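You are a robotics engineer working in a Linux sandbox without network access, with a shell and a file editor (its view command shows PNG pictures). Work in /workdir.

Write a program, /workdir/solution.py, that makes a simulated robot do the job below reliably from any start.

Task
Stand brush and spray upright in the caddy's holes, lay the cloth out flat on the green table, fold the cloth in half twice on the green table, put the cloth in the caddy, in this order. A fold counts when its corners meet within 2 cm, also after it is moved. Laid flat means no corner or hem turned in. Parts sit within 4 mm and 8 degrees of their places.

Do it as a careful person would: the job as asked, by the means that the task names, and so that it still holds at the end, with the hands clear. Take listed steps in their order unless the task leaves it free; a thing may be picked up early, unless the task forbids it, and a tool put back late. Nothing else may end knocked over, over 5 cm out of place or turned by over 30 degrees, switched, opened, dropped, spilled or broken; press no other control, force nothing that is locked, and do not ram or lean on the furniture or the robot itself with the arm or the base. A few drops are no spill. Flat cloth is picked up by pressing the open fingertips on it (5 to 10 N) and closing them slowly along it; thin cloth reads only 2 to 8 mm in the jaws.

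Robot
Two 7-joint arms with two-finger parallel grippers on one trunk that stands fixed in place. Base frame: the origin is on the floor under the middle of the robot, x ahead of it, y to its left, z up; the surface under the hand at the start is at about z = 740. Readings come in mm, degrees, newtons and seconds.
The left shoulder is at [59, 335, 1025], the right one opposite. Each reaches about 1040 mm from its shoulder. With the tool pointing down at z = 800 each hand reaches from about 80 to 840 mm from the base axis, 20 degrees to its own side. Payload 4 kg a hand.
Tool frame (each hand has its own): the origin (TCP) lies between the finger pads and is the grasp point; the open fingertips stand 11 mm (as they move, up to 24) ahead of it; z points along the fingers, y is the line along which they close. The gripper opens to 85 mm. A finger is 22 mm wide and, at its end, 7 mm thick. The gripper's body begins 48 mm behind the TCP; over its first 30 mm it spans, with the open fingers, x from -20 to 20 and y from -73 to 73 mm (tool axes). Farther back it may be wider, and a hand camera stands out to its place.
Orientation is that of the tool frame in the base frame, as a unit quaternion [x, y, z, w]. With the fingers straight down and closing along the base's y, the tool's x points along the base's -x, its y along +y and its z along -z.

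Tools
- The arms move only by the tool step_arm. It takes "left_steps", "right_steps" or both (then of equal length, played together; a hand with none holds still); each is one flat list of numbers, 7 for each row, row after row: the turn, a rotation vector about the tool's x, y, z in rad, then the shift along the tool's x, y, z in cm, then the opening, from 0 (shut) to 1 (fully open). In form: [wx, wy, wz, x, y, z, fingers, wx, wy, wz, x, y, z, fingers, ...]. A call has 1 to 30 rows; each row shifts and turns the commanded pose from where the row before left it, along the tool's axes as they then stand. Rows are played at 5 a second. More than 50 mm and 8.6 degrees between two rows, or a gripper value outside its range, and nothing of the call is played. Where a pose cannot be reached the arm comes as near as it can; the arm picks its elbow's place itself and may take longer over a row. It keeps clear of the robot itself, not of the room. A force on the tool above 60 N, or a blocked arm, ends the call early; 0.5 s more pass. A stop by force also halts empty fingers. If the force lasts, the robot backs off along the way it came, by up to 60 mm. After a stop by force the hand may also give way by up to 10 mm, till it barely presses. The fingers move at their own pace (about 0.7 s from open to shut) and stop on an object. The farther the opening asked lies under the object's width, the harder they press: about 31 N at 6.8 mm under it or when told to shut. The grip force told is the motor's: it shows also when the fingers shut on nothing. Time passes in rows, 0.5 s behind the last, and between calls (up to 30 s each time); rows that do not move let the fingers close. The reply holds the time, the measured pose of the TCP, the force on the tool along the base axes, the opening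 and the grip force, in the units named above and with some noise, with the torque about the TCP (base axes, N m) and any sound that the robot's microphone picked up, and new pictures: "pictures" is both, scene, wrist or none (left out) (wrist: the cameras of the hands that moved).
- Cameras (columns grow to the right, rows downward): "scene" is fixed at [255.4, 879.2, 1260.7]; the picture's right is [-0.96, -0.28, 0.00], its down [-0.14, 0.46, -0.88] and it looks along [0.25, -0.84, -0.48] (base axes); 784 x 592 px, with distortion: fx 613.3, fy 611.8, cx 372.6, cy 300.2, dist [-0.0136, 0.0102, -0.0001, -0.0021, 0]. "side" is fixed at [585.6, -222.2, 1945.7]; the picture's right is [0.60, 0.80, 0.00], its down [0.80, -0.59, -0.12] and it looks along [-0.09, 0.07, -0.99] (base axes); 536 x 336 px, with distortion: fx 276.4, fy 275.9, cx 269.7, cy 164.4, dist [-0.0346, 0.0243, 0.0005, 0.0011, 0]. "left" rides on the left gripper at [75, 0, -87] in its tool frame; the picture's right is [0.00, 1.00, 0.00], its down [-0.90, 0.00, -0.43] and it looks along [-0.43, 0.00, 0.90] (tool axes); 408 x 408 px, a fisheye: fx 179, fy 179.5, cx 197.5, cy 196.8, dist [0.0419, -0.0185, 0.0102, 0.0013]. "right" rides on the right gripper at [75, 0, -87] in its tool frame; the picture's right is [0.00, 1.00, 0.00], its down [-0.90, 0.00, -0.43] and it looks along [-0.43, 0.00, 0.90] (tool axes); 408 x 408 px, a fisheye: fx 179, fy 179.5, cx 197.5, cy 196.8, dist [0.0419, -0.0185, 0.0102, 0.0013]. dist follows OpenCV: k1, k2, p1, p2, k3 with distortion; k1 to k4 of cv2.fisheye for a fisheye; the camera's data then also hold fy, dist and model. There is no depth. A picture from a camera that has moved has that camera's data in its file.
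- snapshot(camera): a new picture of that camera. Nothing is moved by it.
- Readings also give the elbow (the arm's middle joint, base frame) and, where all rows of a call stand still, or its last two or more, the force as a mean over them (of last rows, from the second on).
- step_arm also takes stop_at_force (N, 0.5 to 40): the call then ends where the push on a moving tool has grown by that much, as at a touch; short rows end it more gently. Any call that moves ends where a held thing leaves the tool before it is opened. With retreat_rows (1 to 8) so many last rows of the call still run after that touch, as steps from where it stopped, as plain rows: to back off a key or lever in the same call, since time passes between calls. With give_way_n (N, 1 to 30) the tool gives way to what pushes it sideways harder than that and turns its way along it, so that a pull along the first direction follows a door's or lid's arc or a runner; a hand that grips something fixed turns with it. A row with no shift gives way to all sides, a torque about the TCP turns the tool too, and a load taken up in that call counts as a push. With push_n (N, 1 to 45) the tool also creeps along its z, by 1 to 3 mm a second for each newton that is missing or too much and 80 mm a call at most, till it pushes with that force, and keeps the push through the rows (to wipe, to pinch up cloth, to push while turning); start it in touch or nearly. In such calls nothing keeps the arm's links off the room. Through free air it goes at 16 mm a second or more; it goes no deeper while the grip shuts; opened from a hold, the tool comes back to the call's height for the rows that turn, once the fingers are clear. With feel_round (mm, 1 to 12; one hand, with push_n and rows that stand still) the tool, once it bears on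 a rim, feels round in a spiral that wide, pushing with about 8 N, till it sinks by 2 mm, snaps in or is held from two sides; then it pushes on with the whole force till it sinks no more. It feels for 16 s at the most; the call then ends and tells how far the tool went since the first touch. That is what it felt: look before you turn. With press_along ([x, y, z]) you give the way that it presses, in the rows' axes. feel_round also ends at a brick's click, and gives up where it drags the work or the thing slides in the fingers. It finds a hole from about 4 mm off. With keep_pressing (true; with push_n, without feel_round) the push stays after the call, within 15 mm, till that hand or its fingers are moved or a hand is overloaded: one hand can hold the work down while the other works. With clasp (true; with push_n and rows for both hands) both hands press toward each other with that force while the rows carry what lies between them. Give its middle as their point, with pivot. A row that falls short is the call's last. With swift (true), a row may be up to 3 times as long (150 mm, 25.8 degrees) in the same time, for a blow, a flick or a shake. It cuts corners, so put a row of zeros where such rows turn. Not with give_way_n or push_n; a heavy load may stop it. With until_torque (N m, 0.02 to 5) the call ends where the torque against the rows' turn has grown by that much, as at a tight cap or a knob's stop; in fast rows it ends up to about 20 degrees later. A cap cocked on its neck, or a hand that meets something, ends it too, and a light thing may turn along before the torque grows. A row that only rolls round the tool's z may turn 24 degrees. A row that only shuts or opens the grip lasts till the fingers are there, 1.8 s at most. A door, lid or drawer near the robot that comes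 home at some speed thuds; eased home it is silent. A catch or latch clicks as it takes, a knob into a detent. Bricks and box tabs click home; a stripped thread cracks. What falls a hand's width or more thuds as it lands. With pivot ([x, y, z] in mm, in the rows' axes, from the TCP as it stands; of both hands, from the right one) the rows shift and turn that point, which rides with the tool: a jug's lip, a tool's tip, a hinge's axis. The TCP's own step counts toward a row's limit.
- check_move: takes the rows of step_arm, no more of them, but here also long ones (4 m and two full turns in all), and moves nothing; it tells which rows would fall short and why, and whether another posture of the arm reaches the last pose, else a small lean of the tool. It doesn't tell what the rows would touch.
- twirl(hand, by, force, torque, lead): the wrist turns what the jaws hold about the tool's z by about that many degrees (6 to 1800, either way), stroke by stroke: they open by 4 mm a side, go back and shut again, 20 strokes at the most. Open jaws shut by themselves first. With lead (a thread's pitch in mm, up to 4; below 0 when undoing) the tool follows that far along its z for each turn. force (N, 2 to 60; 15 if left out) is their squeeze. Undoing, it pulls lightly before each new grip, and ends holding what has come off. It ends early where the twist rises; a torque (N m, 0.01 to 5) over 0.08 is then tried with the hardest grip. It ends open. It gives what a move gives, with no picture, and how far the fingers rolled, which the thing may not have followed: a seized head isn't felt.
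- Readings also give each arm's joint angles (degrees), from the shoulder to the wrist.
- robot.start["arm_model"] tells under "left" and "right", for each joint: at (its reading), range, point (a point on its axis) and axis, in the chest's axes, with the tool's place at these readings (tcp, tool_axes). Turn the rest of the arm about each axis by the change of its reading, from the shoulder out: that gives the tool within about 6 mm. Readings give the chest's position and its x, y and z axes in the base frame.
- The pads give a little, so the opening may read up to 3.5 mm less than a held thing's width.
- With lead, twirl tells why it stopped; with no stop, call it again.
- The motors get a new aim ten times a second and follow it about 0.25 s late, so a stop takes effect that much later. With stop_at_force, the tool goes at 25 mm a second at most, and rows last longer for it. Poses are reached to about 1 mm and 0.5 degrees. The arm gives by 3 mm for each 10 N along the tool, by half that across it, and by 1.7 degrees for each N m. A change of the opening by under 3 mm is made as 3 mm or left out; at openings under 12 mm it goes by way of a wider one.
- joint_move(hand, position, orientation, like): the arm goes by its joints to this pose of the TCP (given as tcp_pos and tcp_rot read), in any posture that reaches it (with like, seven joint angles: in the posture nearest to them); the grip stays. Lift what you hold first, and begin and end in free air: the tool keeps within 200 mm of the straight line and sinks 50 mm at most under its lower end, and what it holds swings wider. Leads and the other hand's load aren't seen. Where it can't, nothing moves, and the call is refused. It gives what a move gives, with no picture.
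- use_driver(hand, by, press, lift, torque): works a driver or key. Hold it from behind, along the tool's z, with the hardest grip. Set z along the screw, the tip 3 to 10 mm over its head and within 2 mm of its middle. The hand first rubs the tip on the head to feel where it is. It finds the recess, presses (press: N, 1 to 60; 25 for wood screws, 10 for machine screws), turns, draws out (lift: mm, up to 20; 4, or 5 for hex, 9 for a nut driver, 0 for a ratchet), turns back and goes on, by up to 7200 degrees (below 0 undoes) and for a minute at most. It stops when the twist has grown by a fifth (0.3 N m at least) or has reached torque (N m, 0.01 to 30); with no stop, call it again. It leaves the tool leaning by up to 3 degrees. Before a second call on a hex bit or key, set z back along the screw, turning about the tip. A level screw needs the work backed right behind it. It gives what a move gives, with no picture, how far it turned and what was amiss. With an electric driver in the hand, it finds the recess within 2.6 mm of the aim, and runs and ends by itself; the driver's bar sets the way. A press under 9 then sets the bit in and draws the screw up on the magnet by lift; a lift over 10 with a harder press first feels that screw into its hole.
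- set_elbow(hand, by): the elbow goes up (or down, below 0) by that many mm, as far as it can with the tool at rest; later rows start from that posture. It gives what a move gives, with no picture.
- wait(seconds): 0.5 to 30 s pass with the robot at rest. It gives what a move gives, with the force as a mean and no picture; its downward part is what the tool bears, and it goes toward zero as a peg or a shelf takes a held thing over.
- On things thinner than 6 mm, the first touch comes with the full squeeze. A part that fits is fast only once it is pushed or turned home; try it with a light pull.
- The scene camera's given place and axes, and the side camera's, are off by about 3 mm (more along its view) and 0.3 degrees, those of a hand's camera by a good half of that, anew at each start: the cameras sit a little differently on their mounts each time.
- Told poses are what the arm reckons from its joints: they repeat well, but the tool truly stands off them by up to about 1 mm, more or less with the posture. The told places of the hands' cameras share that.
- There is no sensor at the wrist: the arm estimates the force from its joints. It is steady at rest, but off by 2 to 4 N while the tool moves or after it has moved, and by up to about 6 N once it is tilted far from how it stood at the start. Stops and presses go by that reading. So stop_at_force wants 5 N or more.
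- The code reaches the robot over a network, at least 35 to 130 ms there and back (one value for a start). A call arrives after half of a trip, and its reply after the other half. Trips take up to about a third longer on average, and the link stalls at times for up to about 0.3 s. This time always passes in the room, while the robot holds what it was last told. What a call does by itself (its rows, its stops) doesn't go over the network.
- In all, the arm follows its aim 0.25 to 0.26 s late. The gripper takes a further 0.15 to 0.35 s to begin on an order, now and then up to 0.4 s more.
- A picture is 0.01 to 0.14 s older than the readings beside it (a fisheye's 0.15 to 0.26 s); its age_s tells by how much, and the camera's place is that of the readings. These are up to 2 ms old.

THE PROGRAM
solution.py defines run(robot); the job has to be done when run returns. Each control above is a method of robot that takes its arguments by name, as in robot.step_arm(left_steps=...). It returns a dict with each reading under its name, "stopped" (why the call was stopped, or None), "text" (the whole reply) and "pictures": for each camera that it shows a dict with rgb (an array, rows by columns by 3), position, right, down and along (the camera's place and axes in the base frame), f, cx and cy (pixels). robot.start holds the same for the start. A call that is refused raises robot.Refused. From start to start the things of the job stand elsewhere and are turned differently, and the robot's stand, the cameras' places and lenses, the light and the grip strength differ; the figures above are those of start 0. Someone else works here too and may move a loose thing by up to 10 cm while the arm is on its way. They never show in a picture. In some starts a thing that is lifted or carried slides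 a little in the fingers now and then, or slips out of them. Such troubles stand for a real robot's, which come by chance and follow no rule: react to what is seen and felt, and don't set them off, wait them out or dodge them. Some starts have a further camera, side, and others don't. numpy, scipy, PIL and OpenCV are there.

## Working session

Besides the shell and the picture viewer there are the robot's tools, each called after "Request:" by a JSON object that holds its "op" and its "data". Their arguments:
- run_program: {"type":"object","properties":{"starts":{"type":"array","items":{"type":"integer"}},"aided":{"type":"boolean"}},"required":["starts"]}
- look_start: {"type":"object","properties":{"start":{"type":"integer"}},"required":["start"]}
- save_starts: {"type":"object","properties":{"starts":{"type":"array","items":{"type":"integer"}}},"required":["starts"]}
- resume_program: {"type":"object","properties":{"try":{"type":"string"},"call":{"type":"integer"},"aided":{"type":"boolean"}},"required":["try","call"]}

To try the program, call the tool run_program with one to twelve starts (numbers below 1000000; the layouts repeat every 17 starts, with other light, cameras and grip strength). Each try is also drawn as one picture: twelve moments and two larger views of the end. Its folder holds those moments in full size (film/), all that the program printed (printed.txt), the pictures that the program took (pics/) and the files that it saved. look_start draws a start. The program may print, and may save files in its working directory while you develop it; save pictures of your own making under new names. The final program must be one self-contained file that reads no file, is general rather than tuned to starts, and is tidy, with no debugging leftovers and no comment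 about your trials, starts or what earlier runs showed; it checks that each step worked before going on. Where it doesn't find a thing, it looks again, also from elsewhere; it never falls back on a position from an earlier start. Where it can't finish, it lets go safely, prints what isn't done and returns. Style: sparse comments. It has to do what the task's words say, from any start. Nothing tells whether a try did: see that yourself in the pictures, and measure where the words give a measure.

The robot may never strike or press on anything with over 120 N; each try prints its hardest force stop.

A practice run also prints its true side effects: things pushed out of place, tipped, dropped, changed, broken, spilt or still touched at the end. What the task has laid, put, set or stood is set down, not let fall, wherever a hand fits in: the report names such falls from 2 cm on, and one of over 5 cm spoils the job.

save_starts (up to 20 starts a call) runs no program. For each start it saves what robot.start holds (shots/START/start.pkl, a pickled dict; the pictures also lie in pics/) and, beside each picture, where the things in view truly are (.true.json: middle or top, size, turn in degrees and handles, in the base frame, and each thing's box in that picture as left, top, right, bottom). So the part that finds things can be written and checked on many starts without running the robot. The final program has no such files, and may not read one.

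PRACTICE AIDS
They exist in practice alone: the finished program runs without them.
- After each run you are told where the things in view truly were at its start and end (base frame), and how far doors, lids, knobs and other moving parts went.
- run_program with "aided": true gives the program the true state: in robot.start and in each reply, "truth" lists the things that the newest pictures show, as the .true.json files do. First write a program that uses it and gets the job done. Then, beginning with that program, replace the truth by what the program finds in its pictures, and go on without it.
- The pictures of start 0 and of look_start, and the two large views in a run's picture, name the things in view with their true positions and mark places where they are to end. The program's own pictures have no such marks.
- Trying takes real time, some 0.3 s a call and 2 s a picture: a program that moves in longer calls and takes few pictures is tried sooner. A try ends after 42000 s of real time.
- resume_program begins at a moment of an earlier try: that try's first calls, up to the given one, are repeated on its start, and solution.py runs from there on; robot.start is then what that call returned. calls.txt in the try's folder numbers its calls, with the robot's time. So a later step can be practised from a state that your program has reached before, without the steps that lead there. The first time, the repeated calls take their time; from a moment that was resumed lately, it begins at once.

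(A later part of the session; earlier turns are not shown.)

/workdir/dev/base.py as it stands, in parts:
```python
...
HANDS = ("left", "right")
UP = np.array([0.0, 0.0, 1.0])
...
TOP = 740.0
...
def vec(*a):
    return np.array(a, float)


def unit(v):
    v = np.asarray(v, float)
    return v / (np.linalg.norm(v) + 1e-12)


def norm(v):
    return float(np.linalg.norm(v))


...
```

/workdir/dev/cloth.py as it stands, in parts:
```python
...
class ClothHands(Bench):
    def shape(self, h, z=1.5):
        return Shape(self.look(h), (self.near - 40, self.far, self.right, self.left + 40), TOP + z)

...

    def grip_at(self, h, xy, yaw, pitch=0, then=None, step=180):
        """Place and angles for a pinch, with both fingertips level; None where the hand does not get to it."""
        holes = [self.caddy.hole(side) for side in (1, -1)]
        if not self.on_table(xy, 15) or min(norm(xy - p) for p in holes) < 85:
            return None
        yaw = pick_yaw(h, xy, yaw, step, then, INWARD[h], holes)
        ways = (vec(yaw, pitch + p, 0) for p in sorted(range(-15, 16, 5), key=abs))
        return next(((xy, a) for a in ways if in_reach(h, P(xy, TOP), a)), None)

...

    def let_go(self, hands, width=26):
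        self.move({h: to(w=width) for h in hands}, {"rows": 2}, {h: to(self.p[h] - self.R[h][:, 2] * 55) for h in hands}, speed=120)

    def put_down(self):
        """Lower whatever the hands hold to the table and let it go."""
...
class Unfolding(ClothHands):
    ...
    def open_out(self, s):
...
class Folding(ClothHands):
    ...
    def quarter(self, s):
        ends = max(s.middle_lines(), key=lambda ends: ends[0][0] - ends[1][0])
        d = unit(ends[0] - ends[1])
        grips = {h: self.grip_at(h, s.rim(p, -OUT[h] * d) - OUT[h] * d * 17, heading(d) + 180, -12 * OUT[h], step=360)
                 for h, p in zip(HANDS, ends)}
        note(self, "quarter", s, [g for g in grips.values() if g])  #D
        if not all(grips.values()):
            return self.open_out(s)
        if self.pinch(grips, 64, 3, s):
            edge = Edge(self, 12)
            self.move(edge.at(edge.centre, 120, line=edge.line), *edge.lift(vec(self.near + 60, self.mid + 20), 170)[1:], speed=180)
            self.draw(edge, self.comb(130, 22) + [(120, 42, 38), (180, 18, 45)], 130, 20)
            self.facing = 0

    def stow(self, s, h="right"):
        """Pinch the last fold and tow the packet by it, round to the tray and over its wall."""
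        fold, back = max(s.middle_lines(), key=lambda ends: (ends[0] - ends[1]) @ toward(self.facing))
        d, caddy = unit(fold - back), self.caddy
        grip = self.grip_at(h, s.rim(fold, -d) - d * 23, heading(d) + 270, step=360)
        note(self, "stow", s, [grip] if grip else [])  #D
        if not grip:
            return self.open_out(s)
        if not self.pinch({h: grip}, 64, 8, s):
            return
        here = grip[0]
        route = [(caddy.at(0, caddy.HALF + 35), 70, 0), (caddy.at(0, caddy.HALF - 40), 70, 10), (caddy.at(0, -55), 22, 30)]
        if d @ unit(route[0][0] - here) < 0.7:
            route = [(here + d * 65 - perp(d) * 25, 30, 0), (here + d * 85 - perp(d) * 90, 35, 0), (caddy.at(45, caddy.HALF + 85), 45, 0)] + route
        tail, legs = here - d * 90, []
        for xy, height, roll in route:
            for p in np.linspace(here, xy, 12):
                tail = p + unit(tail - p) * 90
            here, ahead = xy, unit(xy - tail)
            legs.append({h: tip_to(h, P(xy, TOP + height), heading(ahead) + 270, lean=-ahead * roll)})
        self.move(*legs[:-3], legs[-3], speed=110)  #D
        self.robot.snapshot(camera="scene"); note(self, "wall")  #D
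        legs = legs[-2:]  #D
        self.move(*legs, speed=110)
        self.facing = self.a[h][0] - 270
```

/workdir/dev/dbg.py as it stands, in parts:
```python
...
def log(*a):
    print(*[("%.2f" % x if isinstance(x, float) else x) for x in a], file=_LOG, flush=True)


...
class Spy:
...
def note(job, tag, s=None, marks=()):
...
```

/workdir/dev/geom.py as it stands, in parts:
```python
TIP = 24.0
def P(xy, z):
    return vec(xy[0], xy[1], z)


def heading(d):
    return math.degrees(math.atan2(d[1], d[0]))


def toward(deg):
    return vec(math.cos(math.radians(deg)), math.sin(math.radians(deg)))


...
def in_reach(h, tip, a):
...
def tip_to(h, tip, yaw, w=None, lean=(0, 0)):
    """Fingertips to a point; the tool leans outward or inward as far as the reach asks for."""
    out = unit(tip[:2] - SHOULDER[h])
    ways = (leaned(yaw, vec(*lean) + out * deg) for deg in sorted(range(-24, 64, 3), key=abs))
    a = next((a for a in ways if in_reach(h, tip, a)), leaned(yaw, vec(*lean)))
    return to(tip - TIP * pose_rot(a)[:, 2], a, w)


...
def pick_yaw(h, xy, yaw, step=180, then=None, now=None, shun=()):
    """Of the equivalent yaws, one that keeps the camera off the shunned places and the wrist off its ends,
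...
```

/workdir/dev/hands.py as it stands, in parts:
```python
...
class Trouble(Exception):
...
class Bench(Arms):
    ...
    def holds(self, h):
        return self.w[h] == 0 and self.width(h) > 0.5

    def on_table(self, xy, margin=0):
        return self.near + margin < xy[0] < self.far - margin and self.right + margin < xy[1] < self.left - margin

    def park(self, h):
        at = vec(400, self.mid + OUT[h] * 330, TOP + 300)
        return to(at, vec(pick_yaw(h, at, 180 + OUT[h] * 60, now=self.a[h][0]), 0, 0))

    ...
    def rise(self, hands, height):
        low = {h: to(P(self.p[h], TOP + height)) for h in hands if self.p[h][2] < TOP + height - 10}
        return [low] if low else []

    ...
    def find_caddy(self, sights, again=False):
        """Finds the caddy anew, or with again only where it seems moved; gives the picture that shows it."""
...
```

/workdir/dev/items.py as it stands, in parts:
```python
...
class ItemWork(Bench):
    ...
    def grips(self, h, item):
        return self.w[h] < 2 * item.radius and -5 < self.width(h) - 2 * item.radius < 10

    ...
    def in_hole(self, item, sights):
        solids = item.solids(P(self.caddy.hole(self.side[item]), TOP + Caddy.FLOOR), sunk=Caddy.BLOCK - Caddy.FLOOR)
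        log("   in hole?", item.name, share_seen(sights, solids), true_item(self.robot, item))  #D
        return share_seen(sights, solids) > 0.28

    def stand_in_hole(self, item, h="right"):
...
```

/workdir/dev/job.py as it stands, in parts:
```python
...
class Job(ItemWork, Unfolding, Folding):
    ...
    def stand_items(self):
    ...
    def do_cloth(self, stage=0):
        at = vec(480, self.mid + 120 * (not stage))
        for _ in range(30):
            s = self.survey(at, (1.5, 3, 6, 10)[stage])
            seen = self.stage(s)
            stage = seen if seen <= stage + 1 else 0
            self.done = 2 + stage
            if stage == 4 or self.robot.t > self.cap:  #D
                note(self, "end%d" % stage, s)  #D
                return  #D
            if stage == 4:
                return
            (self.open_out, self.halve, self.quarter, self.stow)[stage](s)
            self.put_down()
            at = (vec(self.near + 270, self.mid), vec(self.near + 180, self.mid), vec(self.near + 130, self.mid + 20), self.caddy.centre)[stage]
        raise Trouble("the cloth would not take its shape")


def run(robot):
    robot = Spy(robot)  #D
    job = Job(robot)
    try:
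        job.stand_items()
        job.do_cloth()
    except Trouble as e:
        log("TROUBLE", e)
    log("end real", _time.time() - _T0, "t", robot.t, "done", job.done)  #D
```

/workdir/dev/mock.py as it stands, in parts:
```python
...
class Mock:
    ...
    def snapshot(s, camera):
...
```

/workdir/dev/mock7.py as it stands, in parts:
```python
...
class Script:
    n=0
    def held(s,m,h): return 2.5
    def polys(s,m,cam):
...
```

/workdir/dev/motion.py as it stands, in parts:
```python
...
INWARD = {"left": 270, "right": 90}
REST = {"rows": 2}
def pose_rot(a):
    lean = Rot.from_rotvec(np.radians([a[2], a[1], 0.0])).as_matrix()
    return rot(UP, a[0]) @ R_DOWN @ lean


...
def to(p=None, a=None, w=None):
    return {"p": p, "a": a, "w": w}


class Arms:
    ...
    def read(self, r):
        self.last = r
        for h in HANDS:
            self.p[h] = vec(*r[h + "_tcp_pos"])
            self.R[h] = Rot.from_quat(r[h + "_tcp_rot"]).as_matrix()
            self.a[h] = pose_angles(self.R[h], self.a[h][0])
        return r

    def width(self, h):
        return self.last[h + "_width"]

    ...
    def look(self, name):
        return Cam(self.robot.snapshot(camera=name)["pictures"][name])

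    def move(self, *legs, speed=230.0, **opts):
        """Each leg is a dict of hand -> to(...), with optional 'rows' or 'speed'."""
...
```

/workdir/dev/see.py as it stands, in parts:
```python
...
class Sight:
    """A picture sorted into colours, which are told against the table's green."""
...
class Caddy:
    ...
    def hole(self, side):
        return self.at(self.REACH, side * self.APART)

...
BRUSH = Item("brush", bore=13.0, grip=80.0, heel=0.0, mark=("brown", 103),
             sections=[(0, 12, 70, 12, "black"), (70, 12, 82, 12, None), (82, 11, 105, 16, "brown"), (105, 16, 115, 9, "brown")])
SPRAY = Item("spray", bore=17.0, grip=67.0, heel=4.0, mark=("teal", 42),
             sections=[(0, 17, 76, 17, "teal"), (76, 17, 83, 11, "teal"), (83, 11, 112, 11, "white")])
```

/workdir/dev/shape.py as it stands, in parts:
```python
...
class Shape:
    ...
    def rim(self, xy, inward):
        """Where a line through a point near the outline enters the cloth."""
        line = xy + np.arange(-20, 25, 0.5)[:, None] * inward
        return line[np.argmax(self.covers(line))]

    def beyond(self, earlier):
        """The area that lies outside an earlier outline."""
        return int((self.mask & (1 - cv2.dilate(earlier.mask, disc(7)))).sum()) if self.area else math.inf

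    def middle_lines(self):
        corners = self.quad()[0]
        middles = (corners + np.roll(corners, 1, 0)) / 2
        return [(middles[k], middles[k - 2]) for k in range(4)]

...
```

```bash
cd /workdir; for r in 025 026 027; do grep -v '^  #' runs/${r}_start24/log.txt | cut -c1-230; done; python3 - <<'E'
import cv2,numpy as np
ims=[np.hstack([cv2.imread(f'/workdir/runs/0{r}_start24/close.png')[:192],cv2.resize(cv2.imread(f'/workdir/runs/0{r}_start24/plans.png')[60:-60,75:-75],(240,192))]) for r in (25,26,27)]
cv2.imwrite('/tmp/a.png',np.vstack(ims))
E
```

```text
variant 32 48 5 1
-- set t 265.30 open 0.26 top 761.00 [[288, -62, 746], [290, -60, 744], [298, -59, 742], [303, -67, 747]] r: w48.4 rel[-137.4  -85.8    3.4]
-- closed t 267.80 open 0.24 top 761.00 [[293, -67, 745], [294, -65, 743], [302, -64, 741], [307, -71, 747]] r: w13.6 rel[-123.1  -83.5   -2.1]
-- pinched t 269.60 open 0.24 top 782.00 [[278, -49, 745], [279, -47, 744], [287, -47, 741], [292, -55, 747]] r: w3.1 rel[-127.   -73.9    1.8]
-- hung t 274.40 open 0.09 top 934.00 [[370, -173, 751], [386, -178, 751], [371, -220, 757], [351, -181, 770]] r: w2.8 rel[ -43.8   13.8 -143.2]
-- in t 277.60 open 0.26 top 778.00 [[344, -226, 754], [355, -229, 749], [343, -241, 746], [328, -249, 745]] r: w2.8 rel[-65.9 132.7 -13.7]
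-- PLAN end t 282.40 open 0.28 top 767.00 [[344, -226, 754], [356, -228, 749], [343, -240, 745], [328, -247, 745]]
   stage? area 0.277 stray 11.2 skew 3.6 whole True [147.4 149.8 164.5 174.8] gaps [13. 17. 17. 18. 28. 34.] open 0.28
variant 48 64 4 1
-- set t 265.10 open 0.26 top 761.00 [[288, -62, 746], [290, -60, 744], [298, -59, 742], [303, -67, 747]] r: w63.9 rel[-135.3  -78.3    1.8]
-- closed t 268.40 open 0.23 top 770.00 [[291, -59, 746], [292, -57, 744], [300, -57, 742], [305, -64, 747]] r: w12.7 rel[-109.3  -77.5   -1.1]
-- pinched t 270.10 open 0.23 top 772.00 [[284, -59, 746], [285, -57, 744], [293, -57, 742], [301, -60, 747]] r: w5.9 rel[-102.7  -79.7    2.6]
-- hung t 274.90 open 0.08 top 941.00 [[335, -178, 784], [352, -194, 778], [347, -211, 777], [341, -170, 796]] r: w5.3 rel[ -54.9   25.2 -118.1]
-- in t 278.20 open 0.23 top 783.00 [[324, -257, 748], [337, -252, 748], [332, -255, 747], [329, -266, 751]] r: w5.3 rel[-65.7 116.   -7.7]
-- PLAN end t 282.80 open 0.25 top 773.00 [[324, -257, 748], [336, -252, 748], [332, -255, 747], [329, -265, 751]]
   stage? area 0.248 stray 12.5 skew 0.9 whole True [144.2 152.6 157.3 165.1] gaps [ 5.  8. 10. 11. 13. 15.] open 0.25
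variant 24 40 10 1
-- set t 266.10 open 0.26 top 761.00 [[288, -62, 745], [290, -60, 744], [298, -59, 741], [303, -67, 747]] r: w41.2 rel[-140.7  -86.2    2.1]
-- closed t 269.00 open 0.25 top 773.00 [[289, -62, 745], [290, -60, 744], [298, -60, 742], [303, -67, 747]] r: w14.3 rel[-128.5  -86.5    4.5]
-- pinched t 270.50 open 0.24 top 780.00 [[285, -61, 746], [286, -59, 744], [294, -59, 742], [300, -65, 747]] r: w2.5 rel[-126.2  -84.1    3.5]
-- hung t 275.30 open 0.08 top 929.00 [[355, -181, 753], [363, -194, 750], [357, -221, 761], [350, -183, 771]] r: w2.5 rel[ -44.6   11.4 -143.3]
-- in t 278.80 open 0.25 top 779.00 [[342, -226, 749], [351, -226, 750], [337, -240, 746], [326, -247, 749]] r: w2.5 rel[-68.8 135.7 -11.1]
-- PLAN end t 283.60 open 0.27 top 766.00 [[342, -226, 749], [351, -226, 750], [337, -239, 745], [326, -246, 748]]
   stage? area 0.269 stray 13.4 skew 2.5 whole True [145.2 157.4 158.  175.1] gaps [ 9. 13. 14. 20. 26. 32.] open 0.27
```

View /tmp/a.png

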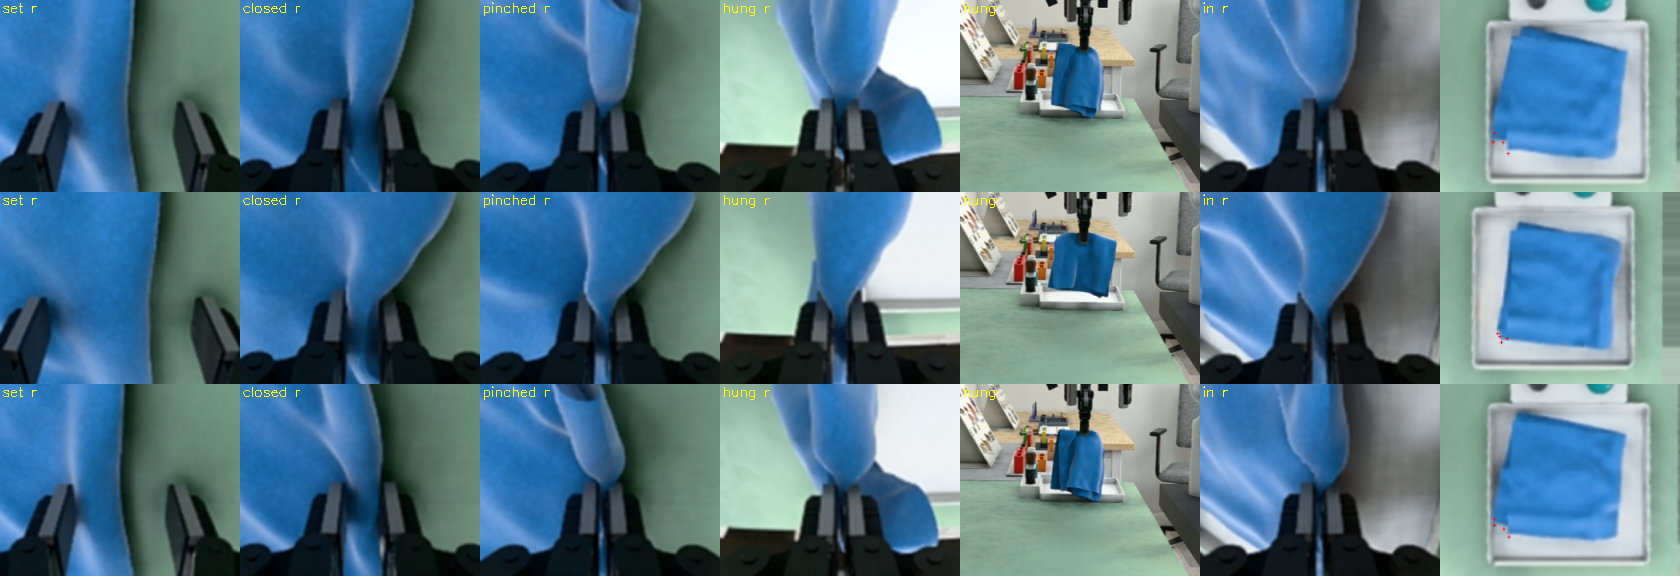

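```bash
cd /workdir && python3 - <<'E'
p='dev/cloth.py'
s=open(p).read()
a=s.index("    def grip_at(self"); b=s.index("    def let_go(self")
s=s[:a]+'''    def grip_at(self, h, xy, yaw, pitch=0, roll=0, then=None, step=180):
        """Place and angles for a pinch; None where the hand does not get to it."""
        holes = [self.caddy.hole(side) for side in (1, -1)]
        if not self.on_table(xy, 15) or min(norm(xy - p) for p in holes) < 85:
            return None
        yaw = pick_yaw(h, xy, yaw, step, then, INWARD[h], holes)
        ways = (vec(yaw, pitch + p, roll) for p in sorted(range(-15, 16, 5), key=abs))
        return next(((xy, a) for a in ways if in_reach(h, P(xy, TOP), a)), None)

    def approach(self, grips, width, pile=0, seen=None):
        """Bring the open fingertips just over the cloth, unless it has left where it was seen."""
        def at(height, w=None):
            ahead = TIP - 13 * (width / 85) ** 2.6
            return {h: to(P(xy, TOP + height + abs(a[1]) / 5) - ahead * pose_rot(a)[:, 2], a, w) for h, (xy, a) in grips.items()}
        idle = [h for h in HANDS if not self.holds(h)]
        self.move(*self.rise(idle, 90), {**{h: self.park(h) for h in idle}, **at(110, width)}, *([REST] if seen else []))
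        if seen and self.shape(next(iter(grips))).beyond(seen) > 700:
            log("   moved!")  #D
            return False
        self.move(at(pile + 22), {**at(pile + 4), "speed": 100})
        return True

    def shut(self, hands, shift=(0, 0)):
        self.move({h: to(self.p[h] + P(shift, 7) / 2) for h in hands}, {h: to(self.p[h] + P(shift, 3.5), w=0) for h in hands})
        if any(self.last[h + "_grasp_force"] < 8 for h in hands):
            self.move({h: to(self.p[h] + UP * 2) for h in hands}, {"rows": 4})
        log("   pinched", *[self.width(h) for h in hands])  #D
        return all(map(self.holds, hands))

    def pinch(self, grips, width, pile=0, seen=None):
        """Press the open fingertips on the cloth and close them along it."""
        if not self.approach(grips, width, pile, seen):
            return False
        widths = (width, width, *np.linspace(width, 10 + 0.75 * pile, round(width / 8) + 1))
        self.move(*[{h: to(w=w) for h in grips} for w in widths], push_n=7)
        return self.shut(grips)

'''+s[b:]
a=s.index("    def stow(self")
s=s[:a]+'''    def stow(self, s, h="right"):
        """Take the packet by its last fold, let it hang and lay it into the tray from the tray's left wall on."""
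        fold, back = max(s.middle_lines(), key=lambda ends: (ends[0] - ends[1]) @ toward(self.facing))
        d, caddy = unit(fold - back), self.caddy
        grip = self.grip_at(h, s.rim(fold, -d) - d * 17, heading(d) + 270, roll=4, step=360)
        note(self, "stow", s, [grip] if grip else [])  #D
        if not grip:
            return self.open_out(s)
        if not self.approach({h: grip}, 64, 8, s):
            return
        # The finger on the packet stays where it is, or it would drag the layers apart.
        self.move({h: to(), "rows": 3}, push_n=6)
        self.move(*[{h: to(self.p[h] - P(d, 0) * 2.5 * k, w=max(14, 59 - 5 * k))} for k in range(11)], push_n=6)
        if not self.shut([h], -4 * d) or self.width(h) < 3.6:
            return

        def over(left, height, roll=0):
            return {h: tip_to(h, P(caddy.at(0, left), TOP + height), caddy.yaw + 180, lean=toward(caddy.yaw + 90) * roll)}
        self.move({h: to(self.p[h] + P(-15 * d, 70))}, {h: to(self.p[h] + P(-55 * d, 165))}, over(135, 175), speed=150)
        self.robot.snapshot(camera="scene"); note(self, "hung")  #D
        if self.holds(h):
            self.move(over(130, 152), over(92, 141), over(52, 123, 8), over(7, 88, 18), over(-28, 48, 28), over(-47, 20, 35), speed=130)
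            self.facing = caddy.yaw - 90
'''
s=s.replace("if self.pinch(grips, 64, 3, s):","if self.pinch(grips, (64, 54)[K % 2], 3, s):")
open(p,'w').write(s)

p='dev/job.py'
s=open(p).read()
a=s.index("def run(robot)")
s=s[:a]+'''    def check_items(self):
        """Look at the caddy once more, and stand anew what has left its hole."""
        for item in (BRUSH, SPRAY):
            sights = [Sight(self.look("right"))]
            if not (self.find_caddy(sights) and self.in_hole(item, sights)):
                self.sights = []
                self.stand_in_hole(item)

    def clear_hands(self):
        self.put_down()
        self.move(*self.rise(HANDS, 200), {h: self.park(h) for h in HANDS})


def run(robot):
    robot = Spy(robot)  #D
    job = Job(robot)
    try:
        job.stand_items()
        job.do_cloth()
        job.check_items()
        job.clear_hands()
    except Trouble as e:
        log("TROUBLE", e)
    log("end real", _time.time() - _T0, "t", robot.t, "done", job.done)  #D
'''
s=s.replace('''        raise Trouble("the cloth would not take its shape")


    def check''','''        raise Trouble("the cloth would not take its shape")

    def check''')
s=s.replace("""                return  #D
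            if stage == 4:""","""                if stage < 4: raise Trouble("cap")  #D
            if stage == 4:""")
open(p,'w').write(s)
E
./mk.sh base.py motion.py geom.py shape.py see.py hang.py dbg.py hands.py items.py cloth.py job.py; sed -i "s/^    def held(s,m,h): return 2.5/    def held(s,m,h): return 4.0/" dev/mock7.py;  sed -i "s/^rb._r.joint_move=.*/def jm(hand,position,orientation,like):\n    log('JOINT MOVE',hand,np.round(rb._r.arm[hand].q)); a=rb._r.arm[hand]; a.q=np.array(like,float); rb._r.R[hand]=Rot.from_quat(orientation).as_matrix(); a.go(rb._r.p[hand],rb._r.R[hand]); return rb._r.reply()\nrb._r.joint_move=jm/" dev/mock7.py; for k in 0 1 11 5 15; do for v in a s; do echo "== $k $v"; python3 dev/mock7.py $k $v 2>&1 | tail -12; done; done
```

```text
ok
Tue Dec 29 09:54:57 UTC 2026
== 0 a
table [535.0, -40.0, 740.0] t 152.2
first hang tent relay1 halve quarter stow hung end4 
== 0 s
table [535.0, -40.0, 740.0] t 161.0
first hang tent relay1 halve quarter JOINT MOVE right [-61.  23. -82. 100.  23.  77.  94.] stow hung end4 
== 1 a
table [585.0, 10.0, 740.0] t 154.8
first hang tent relay1 halve quarter JOINT MOVE right [-53.  24. -83. 100.  24.  78.  85.] stow hung end4 
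== 1 s
table [585.0, 10.0, 740.0] t 156.6
first hang tent relay1 halve quarter JOINT MOVE right [-53.  29. -90. 100.  30.  81.  78.] stow hung JOINT MOVE left [ 60.  26.  97. 103. -26.  81. -18.] end4 
== 11 a
table [635.0, -90.0, 740.0] t 150.4
first hang tent relay1 halve quarter stow hung JOINT MOVE left [ 47.   6.  53. 103.  -5.  73. -52.] end4 
== 11 s
table [635.0, -90.0, 740.0] t 151.4
first hang tent relay1 halve quarter       #56 t=110.6  MOCK row 6 arms gap 1 MOCK row 10 arms gap -37
      #58 t=111.8  MOCK row 0 arms gap -33 MOCK row 2 arms gap -35
      #59 t=114.6  MOCK row 0 arms gap -35 MOCK row 10 arms gap -35
      #60 t=115.6  MOCK row 0 arms gap -34 MOCK row 1 arms gap -34
      #61 t=119.6  MOCK row 0 arms gap -31 MOCK row 6 arms gap 7
stow hung JOINT MOVE left [ 55.   8.  63. 103.  -7.  73. -50.] end4 
== 5 a
table [535.0, -140.0, 740.0] t 152.2
first hang tent relay1 halve quarter stow hung end4 
== 5 s
table [535.0, -140.0, 740.0] t 157.2
first hang tent relay1 halve quarter stow hung JOINT MOVE left [ 64.  11.  76. 104. -11.  74. -45.] end4 
== 15 a
table [535.0, 10.0, 740.0] t 153.2
first hang tent relay1 halve quarter stow hung end4 
== 15 s
table [535.0, 10.0, 740.0] t 157.4
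first hang tent relay1 halve quarter stow hung end4 
```

Request:
{"op": "run_program", "data": {"starts": [51,52,36,37,38,39,40,41,42,43,44,45], "aided": true}}

```text
start 51: the program ran to its end; ended at 451 s after 178 calls; force stops 0; side effects: none; picture: runs/028_start51/film.png
truly, at the start (base frame, mm): dusting brush middle [624.0, -362.0, 797.0], turned -32.0 degrees; screen spray middle [603.0, -174.0, 796.0], turned -44.0 degrees; cloth middle [433.0, 192.0, 757.0], its own corners [[493.0, 81.0, 741.0], [446.0, 158.0, 741.0], [357.0, 249.0, 741.0], [337.0, 211.0, 741.0]], 23% lying open; green table top [535.0, -40.0, 740.0], turned -90.0 degrees; caddy top [345.0, -330.0, 744.0], turned -90.0 degrees; caddy middle [370.0, -330.0, 757.0], turned -90.0 degrees
truly, at the end (base frame, mm): dusting brush middle [478.0, -290.0, 801.0], turned -32.0 degrees; screen spray middle [477.0, -371.0, 800.0], turned -43.0 degrees; cloth middle [427.0, 6.0, 743.0], its own corners [[572.0, 147.0, 742.0], [557.0, -157.0, 741.0], [253.0, -132.0, 742.0], [300.0, 179.0, 746.0]], 89% lying open; green table top [535.0, -40.0, 740.0], turned -90.0 degrees; caddy top [345.0, -330.0, 744.0], turned -90.0 degrees; caddy middle [370.0, -330.0, 757.0], turned -90.0 degrees

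start 52: the program ran to its end; ended at 498 s after 211 calls; force stops 0; side effects: none; picture: runs/028_start52/film.png
truly, at the start (base frame, mm): dusting brush middle [650.0, -321.0, 797.0], turned 13.0 degrees; screen spray middle [537.0, -112.0, 796.0], turned 64.0 degrees; cloth middle [494.0, 245.0, 760.0], its own corners [[580.0, 186.0, 743.0], [504.0, 200.0, 741.0], [405.0, 323.0, 741.0], [544.0, 232.0, 783.0]], 16% lying open; green table top [585.0, 10.0, 740.0], turned -90.0 degrees; caddy top [395.0, -280.0, 744.0], turned -90.0 degrees; caddy middle [420.0, -280.0, 757.0], turned -90.0 degrees
truly, at the end (base frame, mm): dusting brush middle [528.0, -240.0, 801.0], turned 12.0 degrees; screen spray middle [527.0, -321.0, 800.0], turned 63.0 degrees; cloth middle [445.0, 34.0, 746.0], its own corners [[280.0, 169.0, 741.0], [570.0, 183.0, 746.0], [569.0, -114.0, 741.0], [309.0, -67.0, 742.0]], 69% lying open; green table top [585.0, 10.0, 740.0], turned -90.0 degrees; caddy top [395.0, -280.0, 744.0], turned -90.0 degrees; caddy middle [420.0, -280.0, 757.0], turned -90.0 degrees

start 36: the program ran to its end; ended at 437 s after 188 calls; force stops 0; side effects: none; picture: runs/028_start36/film.png
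truly, at the start (base frame, mm): dusting brush middle [691.0, -322.0, 797.0], turned 106.0 degrees; screen spray middle [584.0, -273.0, 796.0], turned -128.0 degrees; cloth middle [497.0, 200.0, 756.0], its own corners [[593.0, 173.0, 742.0], [503.0, 159.0, 741.0], [396.0, 245.0, 741.0], [568.0, 209.0, 741.0]], 18% lying open; green table top [535.0, -40.0, 740.0], turned -90.0 degrees; caddy top [345.0, -330.0, 744.0], turned -90.0 degrees; caddy middle [370.0, -330.0, 757.0], turned -90.0 degrees
truly, at the end (base frame, mm): dusting brush middle [478.0, -289.0, 801.0], turned 97.0 degrees; screen spray middle [477.0, -370.0, 800.0], turned -98.0 degrees; cloth middle [417.0, 47.0, 746.0], its own corners [[526.0, 140.0, 749.0], [227.0, 144.0, 756.0], [524.0, 145.0, 748.0], [499.0, -154.0, 750.0]], 46% lying open; green table top [535.0, -40.0, 740.0], turned -90.0 degrees; caddy top [345.0, -330.0, 744.0], turned -90.0 degrees; caddy middle [370.0, -330.0, 757.0], turned -90.0 degrees

start 37: the program ran to its end; ended at 437 s after 189 calls; force stops 0; side effects: none; picture: runs/028_start37/film.png
truly, at the start (base frame, mm): dusting brush middle [554.0, -159.0, 797.0], turned 125.0 degrees; screen spray middle [685.0, -392.0, 796.0], turned 85.0 degrees; cloth middle [442.0, 191.0, 757.0], its own corners [[510.0, 79.0, 742.0], [457.0, 149.0, 741.0], [359.0, 208.0, 741.0], [352.0, 239.0, 741.0]], 23% lying open; green table top [585.0, -40.0, 740.0], turned -90.0 degrees; caddy top [395.0, -330.0, 744.0], turned -90.0 degrees; spam tile middle [550.0, -798.0, 811.0], turned -90.0 degrees; fake review tile middle [475.0, -829.0, 789.0], turned -90.0 degrees; complaint tile middle [550.0, -860.0, 811.0], turned -90.0 degrees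; spam tile middle [475.0, -891.0, 789.0], turned -90.0 degrees; fake review tile middle [550.0, -922.0, 811.0], turned -90.0 degrees; complaint tile middle [475.0, -953.0, 789.0], turned -90.0 degrees; spam tile middle [550.0, -984.0, 811.0], turned -90.0 degrees
truly, at the end (base frame, mm): dusting brush middle [528.0, -290.0, 801.0], turned 124.0 degrees; screen spray middle [528.0, -371.0, 800.0], turned 85.0 degrees; cloth middle [343.0, -81.0, 756.0], its own corners [[500.0, -50.0, 741.0], [378.0, -103.0, 747.0], [298.0, -112.0, 746.0], [307.0, -140.0, 754.0]], 24% lying open; green table top [585.0, -40.0, 740.0], turned -90.0 degrees; caddy top [395.0, -330.0, 744.0], turned -90.0 degrees; caddy middle [420.0, -330.0, 757.0], turned -90.0 degrees

start 38: the program ran to its end; ended at 433 s after 179 calls; force stops 0; side effects: none; picture: runs/028_start38/film.png
truly, at the start (base frame, mm): dusting brush middle [684.0, -301.0, 797.0], turned -130.0 degrees; screen spray middle [658.0, -238.0, 796.0], turned 8.0 degrees; cloth middle [482.0, 249.0, 760.0], its own corners [[551.0, 153.0, 741.0], [495.0, 221.0, 741.0], [380.0, 277.0, 741.0], [525.0, 204.0, 772.0]], 19% lying open; green table top [585.0, -40.0, 740.0], turned -90.0 degrees; caddy top [395.0, -330.0, 744.0], turned -90.0 degrees; fake review tile middle [475.0, -829.0, 789.0], turned -90.0 degrees; spam tile middle [550.0, -798.0, 811.0], turned -90.0 degrees; caddy middle [420.0, -330.0, 757.0], turned -90.0 degrees
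truly, at the end (base frame, mm): dusting brush middle [528.0, -289.0, 801.0], turned -150.0 degrees; screen spray middle [528.0, -370.0, 800.0], turned 9.0 degrees; cloth middle [460.0, 4.0, 745.0], its own corners [[614.0, 141.0, 747.0], [339.0, 176.0, 742.0], [290.0, -134.0, 741.0], [577.0, -143.0, 745.0]], 85% lying open; green table top [585.0, -40.0, 740.0], turned -90.0 degrees; caddy top [395.0, -330.0, 744.0], turned -90.0 degrees; caddy middle [420.0, -330.0, 757.0], turned -90.0 degrees

start 39: the program ran to its end; ended at 484 s after 213 calls; force stops 0; side effects: none; picture: runs/028_start39/film.png
truly, at the start (base frame, mm): dusting brush middle [592.0, -371.0, 797.0], turned -52.0 degrees; screen spray middle [670.0, -396.0, 796.0], turned -154.0 degrees; cloth middle [345.0, 129.0, 759.0], its own corners [[454.0, 98.0, 741.0], [362.0, 95.0, 741.0], [263.0, 104.0, 741.0], [406.0, 128.0, 770.0]], 21% lying open; green table top [535.0, -140.0, 740.0], turned -90.0 degrees; caddy top [345.0, -430.0, 744.0], turned -90.0 degrees; spam tile middle [500.0, -898.0, 811.0], turned -90.0 degrees; fake review tile middle [425.0, -929.0, 789.0], turned -90.0 degrees; complaint tile middle [500.0, -960.0, 811.0], turned -90.0 degrees; spam tile middle [425.0, -991.0, 789.0], turned -90.0 degrees; caddy middle [370.0, -430.0, 757.0], turned -90.0 degrees; fake review tile middle [500.0, -1022.0, 811.0], turned -90.0 degrees; complaint tile middle [425.0, -1053.0, 789.0], turned -90.0 degrees; spam tile middle [500.0, -1084.0, 811.0], turned -90.0 degrees
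truly, at the end (base frame, mm): dusting brush middle [477.0, -389.0, 801.0], turned -82.0 degrees; screen spray middle [478.0, -470.0, 800.0], turned -149.0 degrees; cloth middle [419.0, 45.0, 747.0], its own corners [[524.0, 148.0, 753.0], [233.0, 146.0, 761.0], [524.0, 124.0, 747.0], [510.0, -148.0, 745.0]], 46% lying open; green table top [535.0, -140.0, 740.0], turned -90.0 degrees; caddy top [345.0, -430.0, 744.0], turned -90.0 degrees; caddy middle [370.0, -430.0, 757.0], turned -90.0 degrees
truly, parts that move: door lever turns from 0 (shut) to 40 (open) degrees: -0 at the start, -0 to -0 on the way, -0 at the end

start 40: the program ran to its end; ended at 465 s after 207 calls; force stops 0; side effects: none; picture: runs/028_start40/film.png
truly, at the start (base frame, mm): dusting brush middle [609.0, -377.0, 797.0], turned 64.0 degrees; screen spray middle [476.0, -473.0, 796.0], turned -97.0 degrees; cloth middle [410.0, 244.0, 764.0], its own corners [[509.0, 207.0, 741.0], [426.0, 222.0, 741.0], [315.0, 273.0, 744.0], [485.0, 215.0, 763.0]], 16% lying open; green table top [535.0, -40.0, 740.0], turned -90.0 degrees; caddy top [345.0, -330.0, 744.0], turned -90.0 degrees; caddy middle [370.0, -330.0, 757.0], turned -90.0 degrees
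truly, at the end (base frame, mm): dusting brush middle [479.0, -292.0, 801.0], turned 64.0 degrees; screen spray middle [478.0, -372.0, 800.0], turned -97.0 degrees; cloth middle [386.0, 16.0, 745.0], its own corners [[537.0, -131.0, 746.0], [243.0, -101.0, 759.0], [248.0, 185.0, 749.0], [550.0, 128.0, 742.0]], 86% lying open; green table top [535.0, -40.0, 740.0], turned -90.0 degrees; caddy top [346.0, -330.0, 744.0], turned -90.0 degrees; caddy middle [371.0, -330.0, 757.0], turned -90.0 degrees

start 41: the program ran to its end; ended at 487 s after 196 calls; force stops 0; side effects: none; picture: runs/028_start41/film.png
truly, at the start (base frame, mm): dusting brush middle [721.0, -318.0, 797.0], turned 94.0 degrees; screen spray middle [683.0, -422.0, 796.0], turned 70.0 degrees; cloth middle [488.0, 274.0, 758.0], its own corners [[577.0, 211.0, 741.0], [493.0, 225.0, 741.0], [390.0, 319.0, 741.0], [562.0, 260.0, 741.0]], 18% lying open; green table top [585.0, -40.0, 740.0], turned -90.0 degrees; caddy top [395.0, -330.0, 744.0], turned -90.0 degrees; fake review tile middle [475.0, -829.0, 789.0], turned -90.0 degrees; spam tile middle [550.0, -798.0, 811.0], turned -90.0 degrees; complaint tile middle [550.0, -860.0, 811.0], turned -90.0 degrees; spam tile middle [475.0, -891.0, 789.0], turned -90.0 degrees; fake review tile middle [550.0, -922.0, 811.0], turned -90.0 degrees; complaint tile middle [475.0, -953.0, 789.0], turned -90.0 degrees; spam tile middle [550.0, -984.0, 811.0], turned -90.0 degrees; caddy middle [420.0, -330.0, 757.0], turned -90.0 degrees
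truly, at the end (base frame, mm): dusting brush middle [527.0, -290.0, 801.0], turned 94.0 degrees; screen spray middle [527.0, -371.0, 800.0], turned 71.0 degrees; cloth middle [450.0, -12.0, 744.0], its own corners [[578.0, 146.0, 751.0], [594.0, -149.0, 754.0], [289.0, -165.0, 741.0], [339.0, 110.0, 759.0]], 85% lying open; green table top [585.0, -40.0, 740.0], turned -90.0 degrees; caddy top [395.0, -330.0, 744.0], turned -90.0 degrees; caddy middle [420.0, -330.0, 757.0], turned -90.0 degrees

start 42: the program ran to its end; ended at 443 s after 174 calls; force stops 0; side effects: none; picture: runs/028_start42/film.png
truly, at the start (base frame, mm): dusting brush middle [641.0, -310.0, 797.0], turned 104.0 degrees; screen spray middle [573.0, -242.0, 796.0], turned 64.0 degrees; cloth middle [437.0, 295.0, 757.0], its own corners [[518.0, 209.0, 742.0], [454.0, 243.0, 741.0], [328.0, 385.0, 741.0], [485.0, 253.0, 759.0]], 22% lying open; green table top [535.0, -40.0, 740.0], turned -90.0 degrees; caddy top [345.0, -330.0, 744.0], turned -90.0 degrees; caddy middle [370.0, -330.0, 757.0], turned -90.0 degrees
truly, at the end (base frame, mm): dusting brush middle [478.0, -290.0, 801.0], turned 104.0 degrees; screen spray middle [478.0, -370.0, 800.0], turned 79.0 degrees; cloth middle [464.0, -15.0, 743.0], its own corners [[588.0, 157.0, 744.0], [287.0, 116.0, 745.0], [335.0, -190.0, 741.0], [615.0, -150.0, 743.0]], 93% lying open; green table top [535.0, -40.0, 740.0], turned -90.0 degrees; caddy top [345.0, -330.0, 744.0], turned -90.0 degrees; caddy middle [370.0, -330.0, 757.0], turned -90.0 degrees

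start 43: the program ran to its end; ended at 479 s after 196 calls; force stops 0; side effects: none; picture: runs/028_start43/film.png
truly, at the start (base frame, mm): dusting brush middle [641.0, -180.0, 797.0], turned 11.0 degrees; screen spray middle [553.0, -385.0, 796.0], turned 91.0 degrees; cloth middle [441.0, 186.0, 758.0], its own corners [[492.0, 69.0, 743.0], [455.0, 155.0, 741.0], [356.0, 226.0, 745.0], [345.0, 202.0, 741.0]], 22% lying open; green table top [535.0, -40.0, 740.0], turned -90.0 degrees; caddy top [345.0, -330.0, 744.0], turned -90.0 degrees; caddy middle [370.0, -330.0, 757.0], turned -90.0 degrees
truly, at the end (base frame, mm): dusting brush middle [478.0, -289.0, 801.0], turned 11.0 degrees; screen spray middle [477.0, -371.0, 800.0], turned 91.0 degrees; cloth middle [396.0, 2.0, 745.0], its own corners [[257.0, 90.0, 743.0], [248.0, -137.0, 758.0], [528.0, -155.0, 741.0], [503.0, 148.0, 742.0]], 75% lying open; green table top [535.0, -40.0, 740.0], turned -90.0 degrees; caddy top [345.0, -330.0, 744.0], turned -90.0 degrees; caddy middle [370.0, -330.0, 757.0], turned -90.0 degrees
truly, parts that move: door lever turns from 0 (shut) to 40 (open) degrees: -0 at the start, -0 to -0 on the way, -0 at the end

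start 44: the program ran to its end; ended at 24 s after 30 calls; force stops 0; side effects: none; picture: runs/028_start44/film.png
truly, at the start (base frame, mm): dusting brush middle [632.0, -329.0, 797.0], turned -90.0 degrees; screen spray middle [585.0, -254.0, 796.0], turned 87.0 degrees; cloth middle [387.0, 200.0, 759.0], its own corners [[480.0, 146.0, 742.0], [399.0, 171.0, 741.0], [281.0, 215.0, 741.0], [454.0, 185.0, 768.0]], 19% lying open; green table top [535.0, -40.0, 740.0], turned -90.0 degrees; caddy top [345.0, -330.0, 744.0], turned -90.0 degrees; spam tile middle [500.0, -798.0, 811.0], turned -90.0 degrees; fake review tile middle [425.0, -829.0, 789.0], turned -90.0 degrees; caddy middle [370.0, -330.0, 757.0], turned -90.0 degrees; complaint tile middle [500.0, -860.0, 811.0], turned -90.0 degrees; spam tile middle [425.0, -891.0, 789.0], turned -90.0 degrees
truly, at the end (base frame, mm): dusting brush middle [632.0, -329.0, 797.0], turned -90.0 degrees; screen spray middle [585.0, -254.0, 796.0], turned 87.0 degrees; cloth middle [387.0, 200.0, 759.0], its own corners [[480.0, 146.0, 742.0], [399.0, 171.0, 741.0], [281.0, 215.0, 741.0], [454.0, 185.0, 768.0]], 19% lying open; green table top [535.0, -40.0, 740.0], turned -90.0 degrees; caddy top [345.0, -330.0, 744.0], turned -90.0 degrees; caddy middle [370.0, -330.0, 757.0], turned -90.0 degrees

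start 45: the program ran to its end; ended at 444 s after 199 calls; force stops 0; side effects: none; picture: runs/028_start45/film.png
truly, at the start (base frame, mm): dusting brush middle [723.0, -473.0, 797.0], turned -79.0 degrees; screen spray middle [576.0, -160.0, 796.0], turned 149.0 degrees; cloth middle [518.0, 238.0, 762.0], its own corners [[616.0, 194.0, 743.0], [528.0, 211.0, 741.0], [440.0, 223.0, 745.0], [588.0, 198.0, 758.0]], 19% lying open; green table top [635.0, -90.0, 740.0], turned -90.0 degrees; caddy top [445.0, -380.0, 744.0], turned -90.0 degrees; caddy middle [470.0, -380.0, 757.0], turned -90.0 degrees
truly, at the end (base frame, mm): dusting brush middle [578.0, -341.0, 801.0], turned -79.0 degrees; screen spray middle [578.0, -420.0, 800.0], turned 147.0 degrees; cloth middle [460.0, -8.0, 743.0], its own corners [[340.0, 149.0, 749.0], [602.0, 145.0, 752.0], [608.0, -165.0, 742.0], [332.0, -148.0, 741.0]], 82% lying open; green table top [635.0, -90.0, 740.0], turned -90.0 degrees; caddy top [445.0, -380.0, 744.0], turned -90.0 degrees; caddy middle [470.0, -380.0, 757.0], turned -90.0 degrees
```

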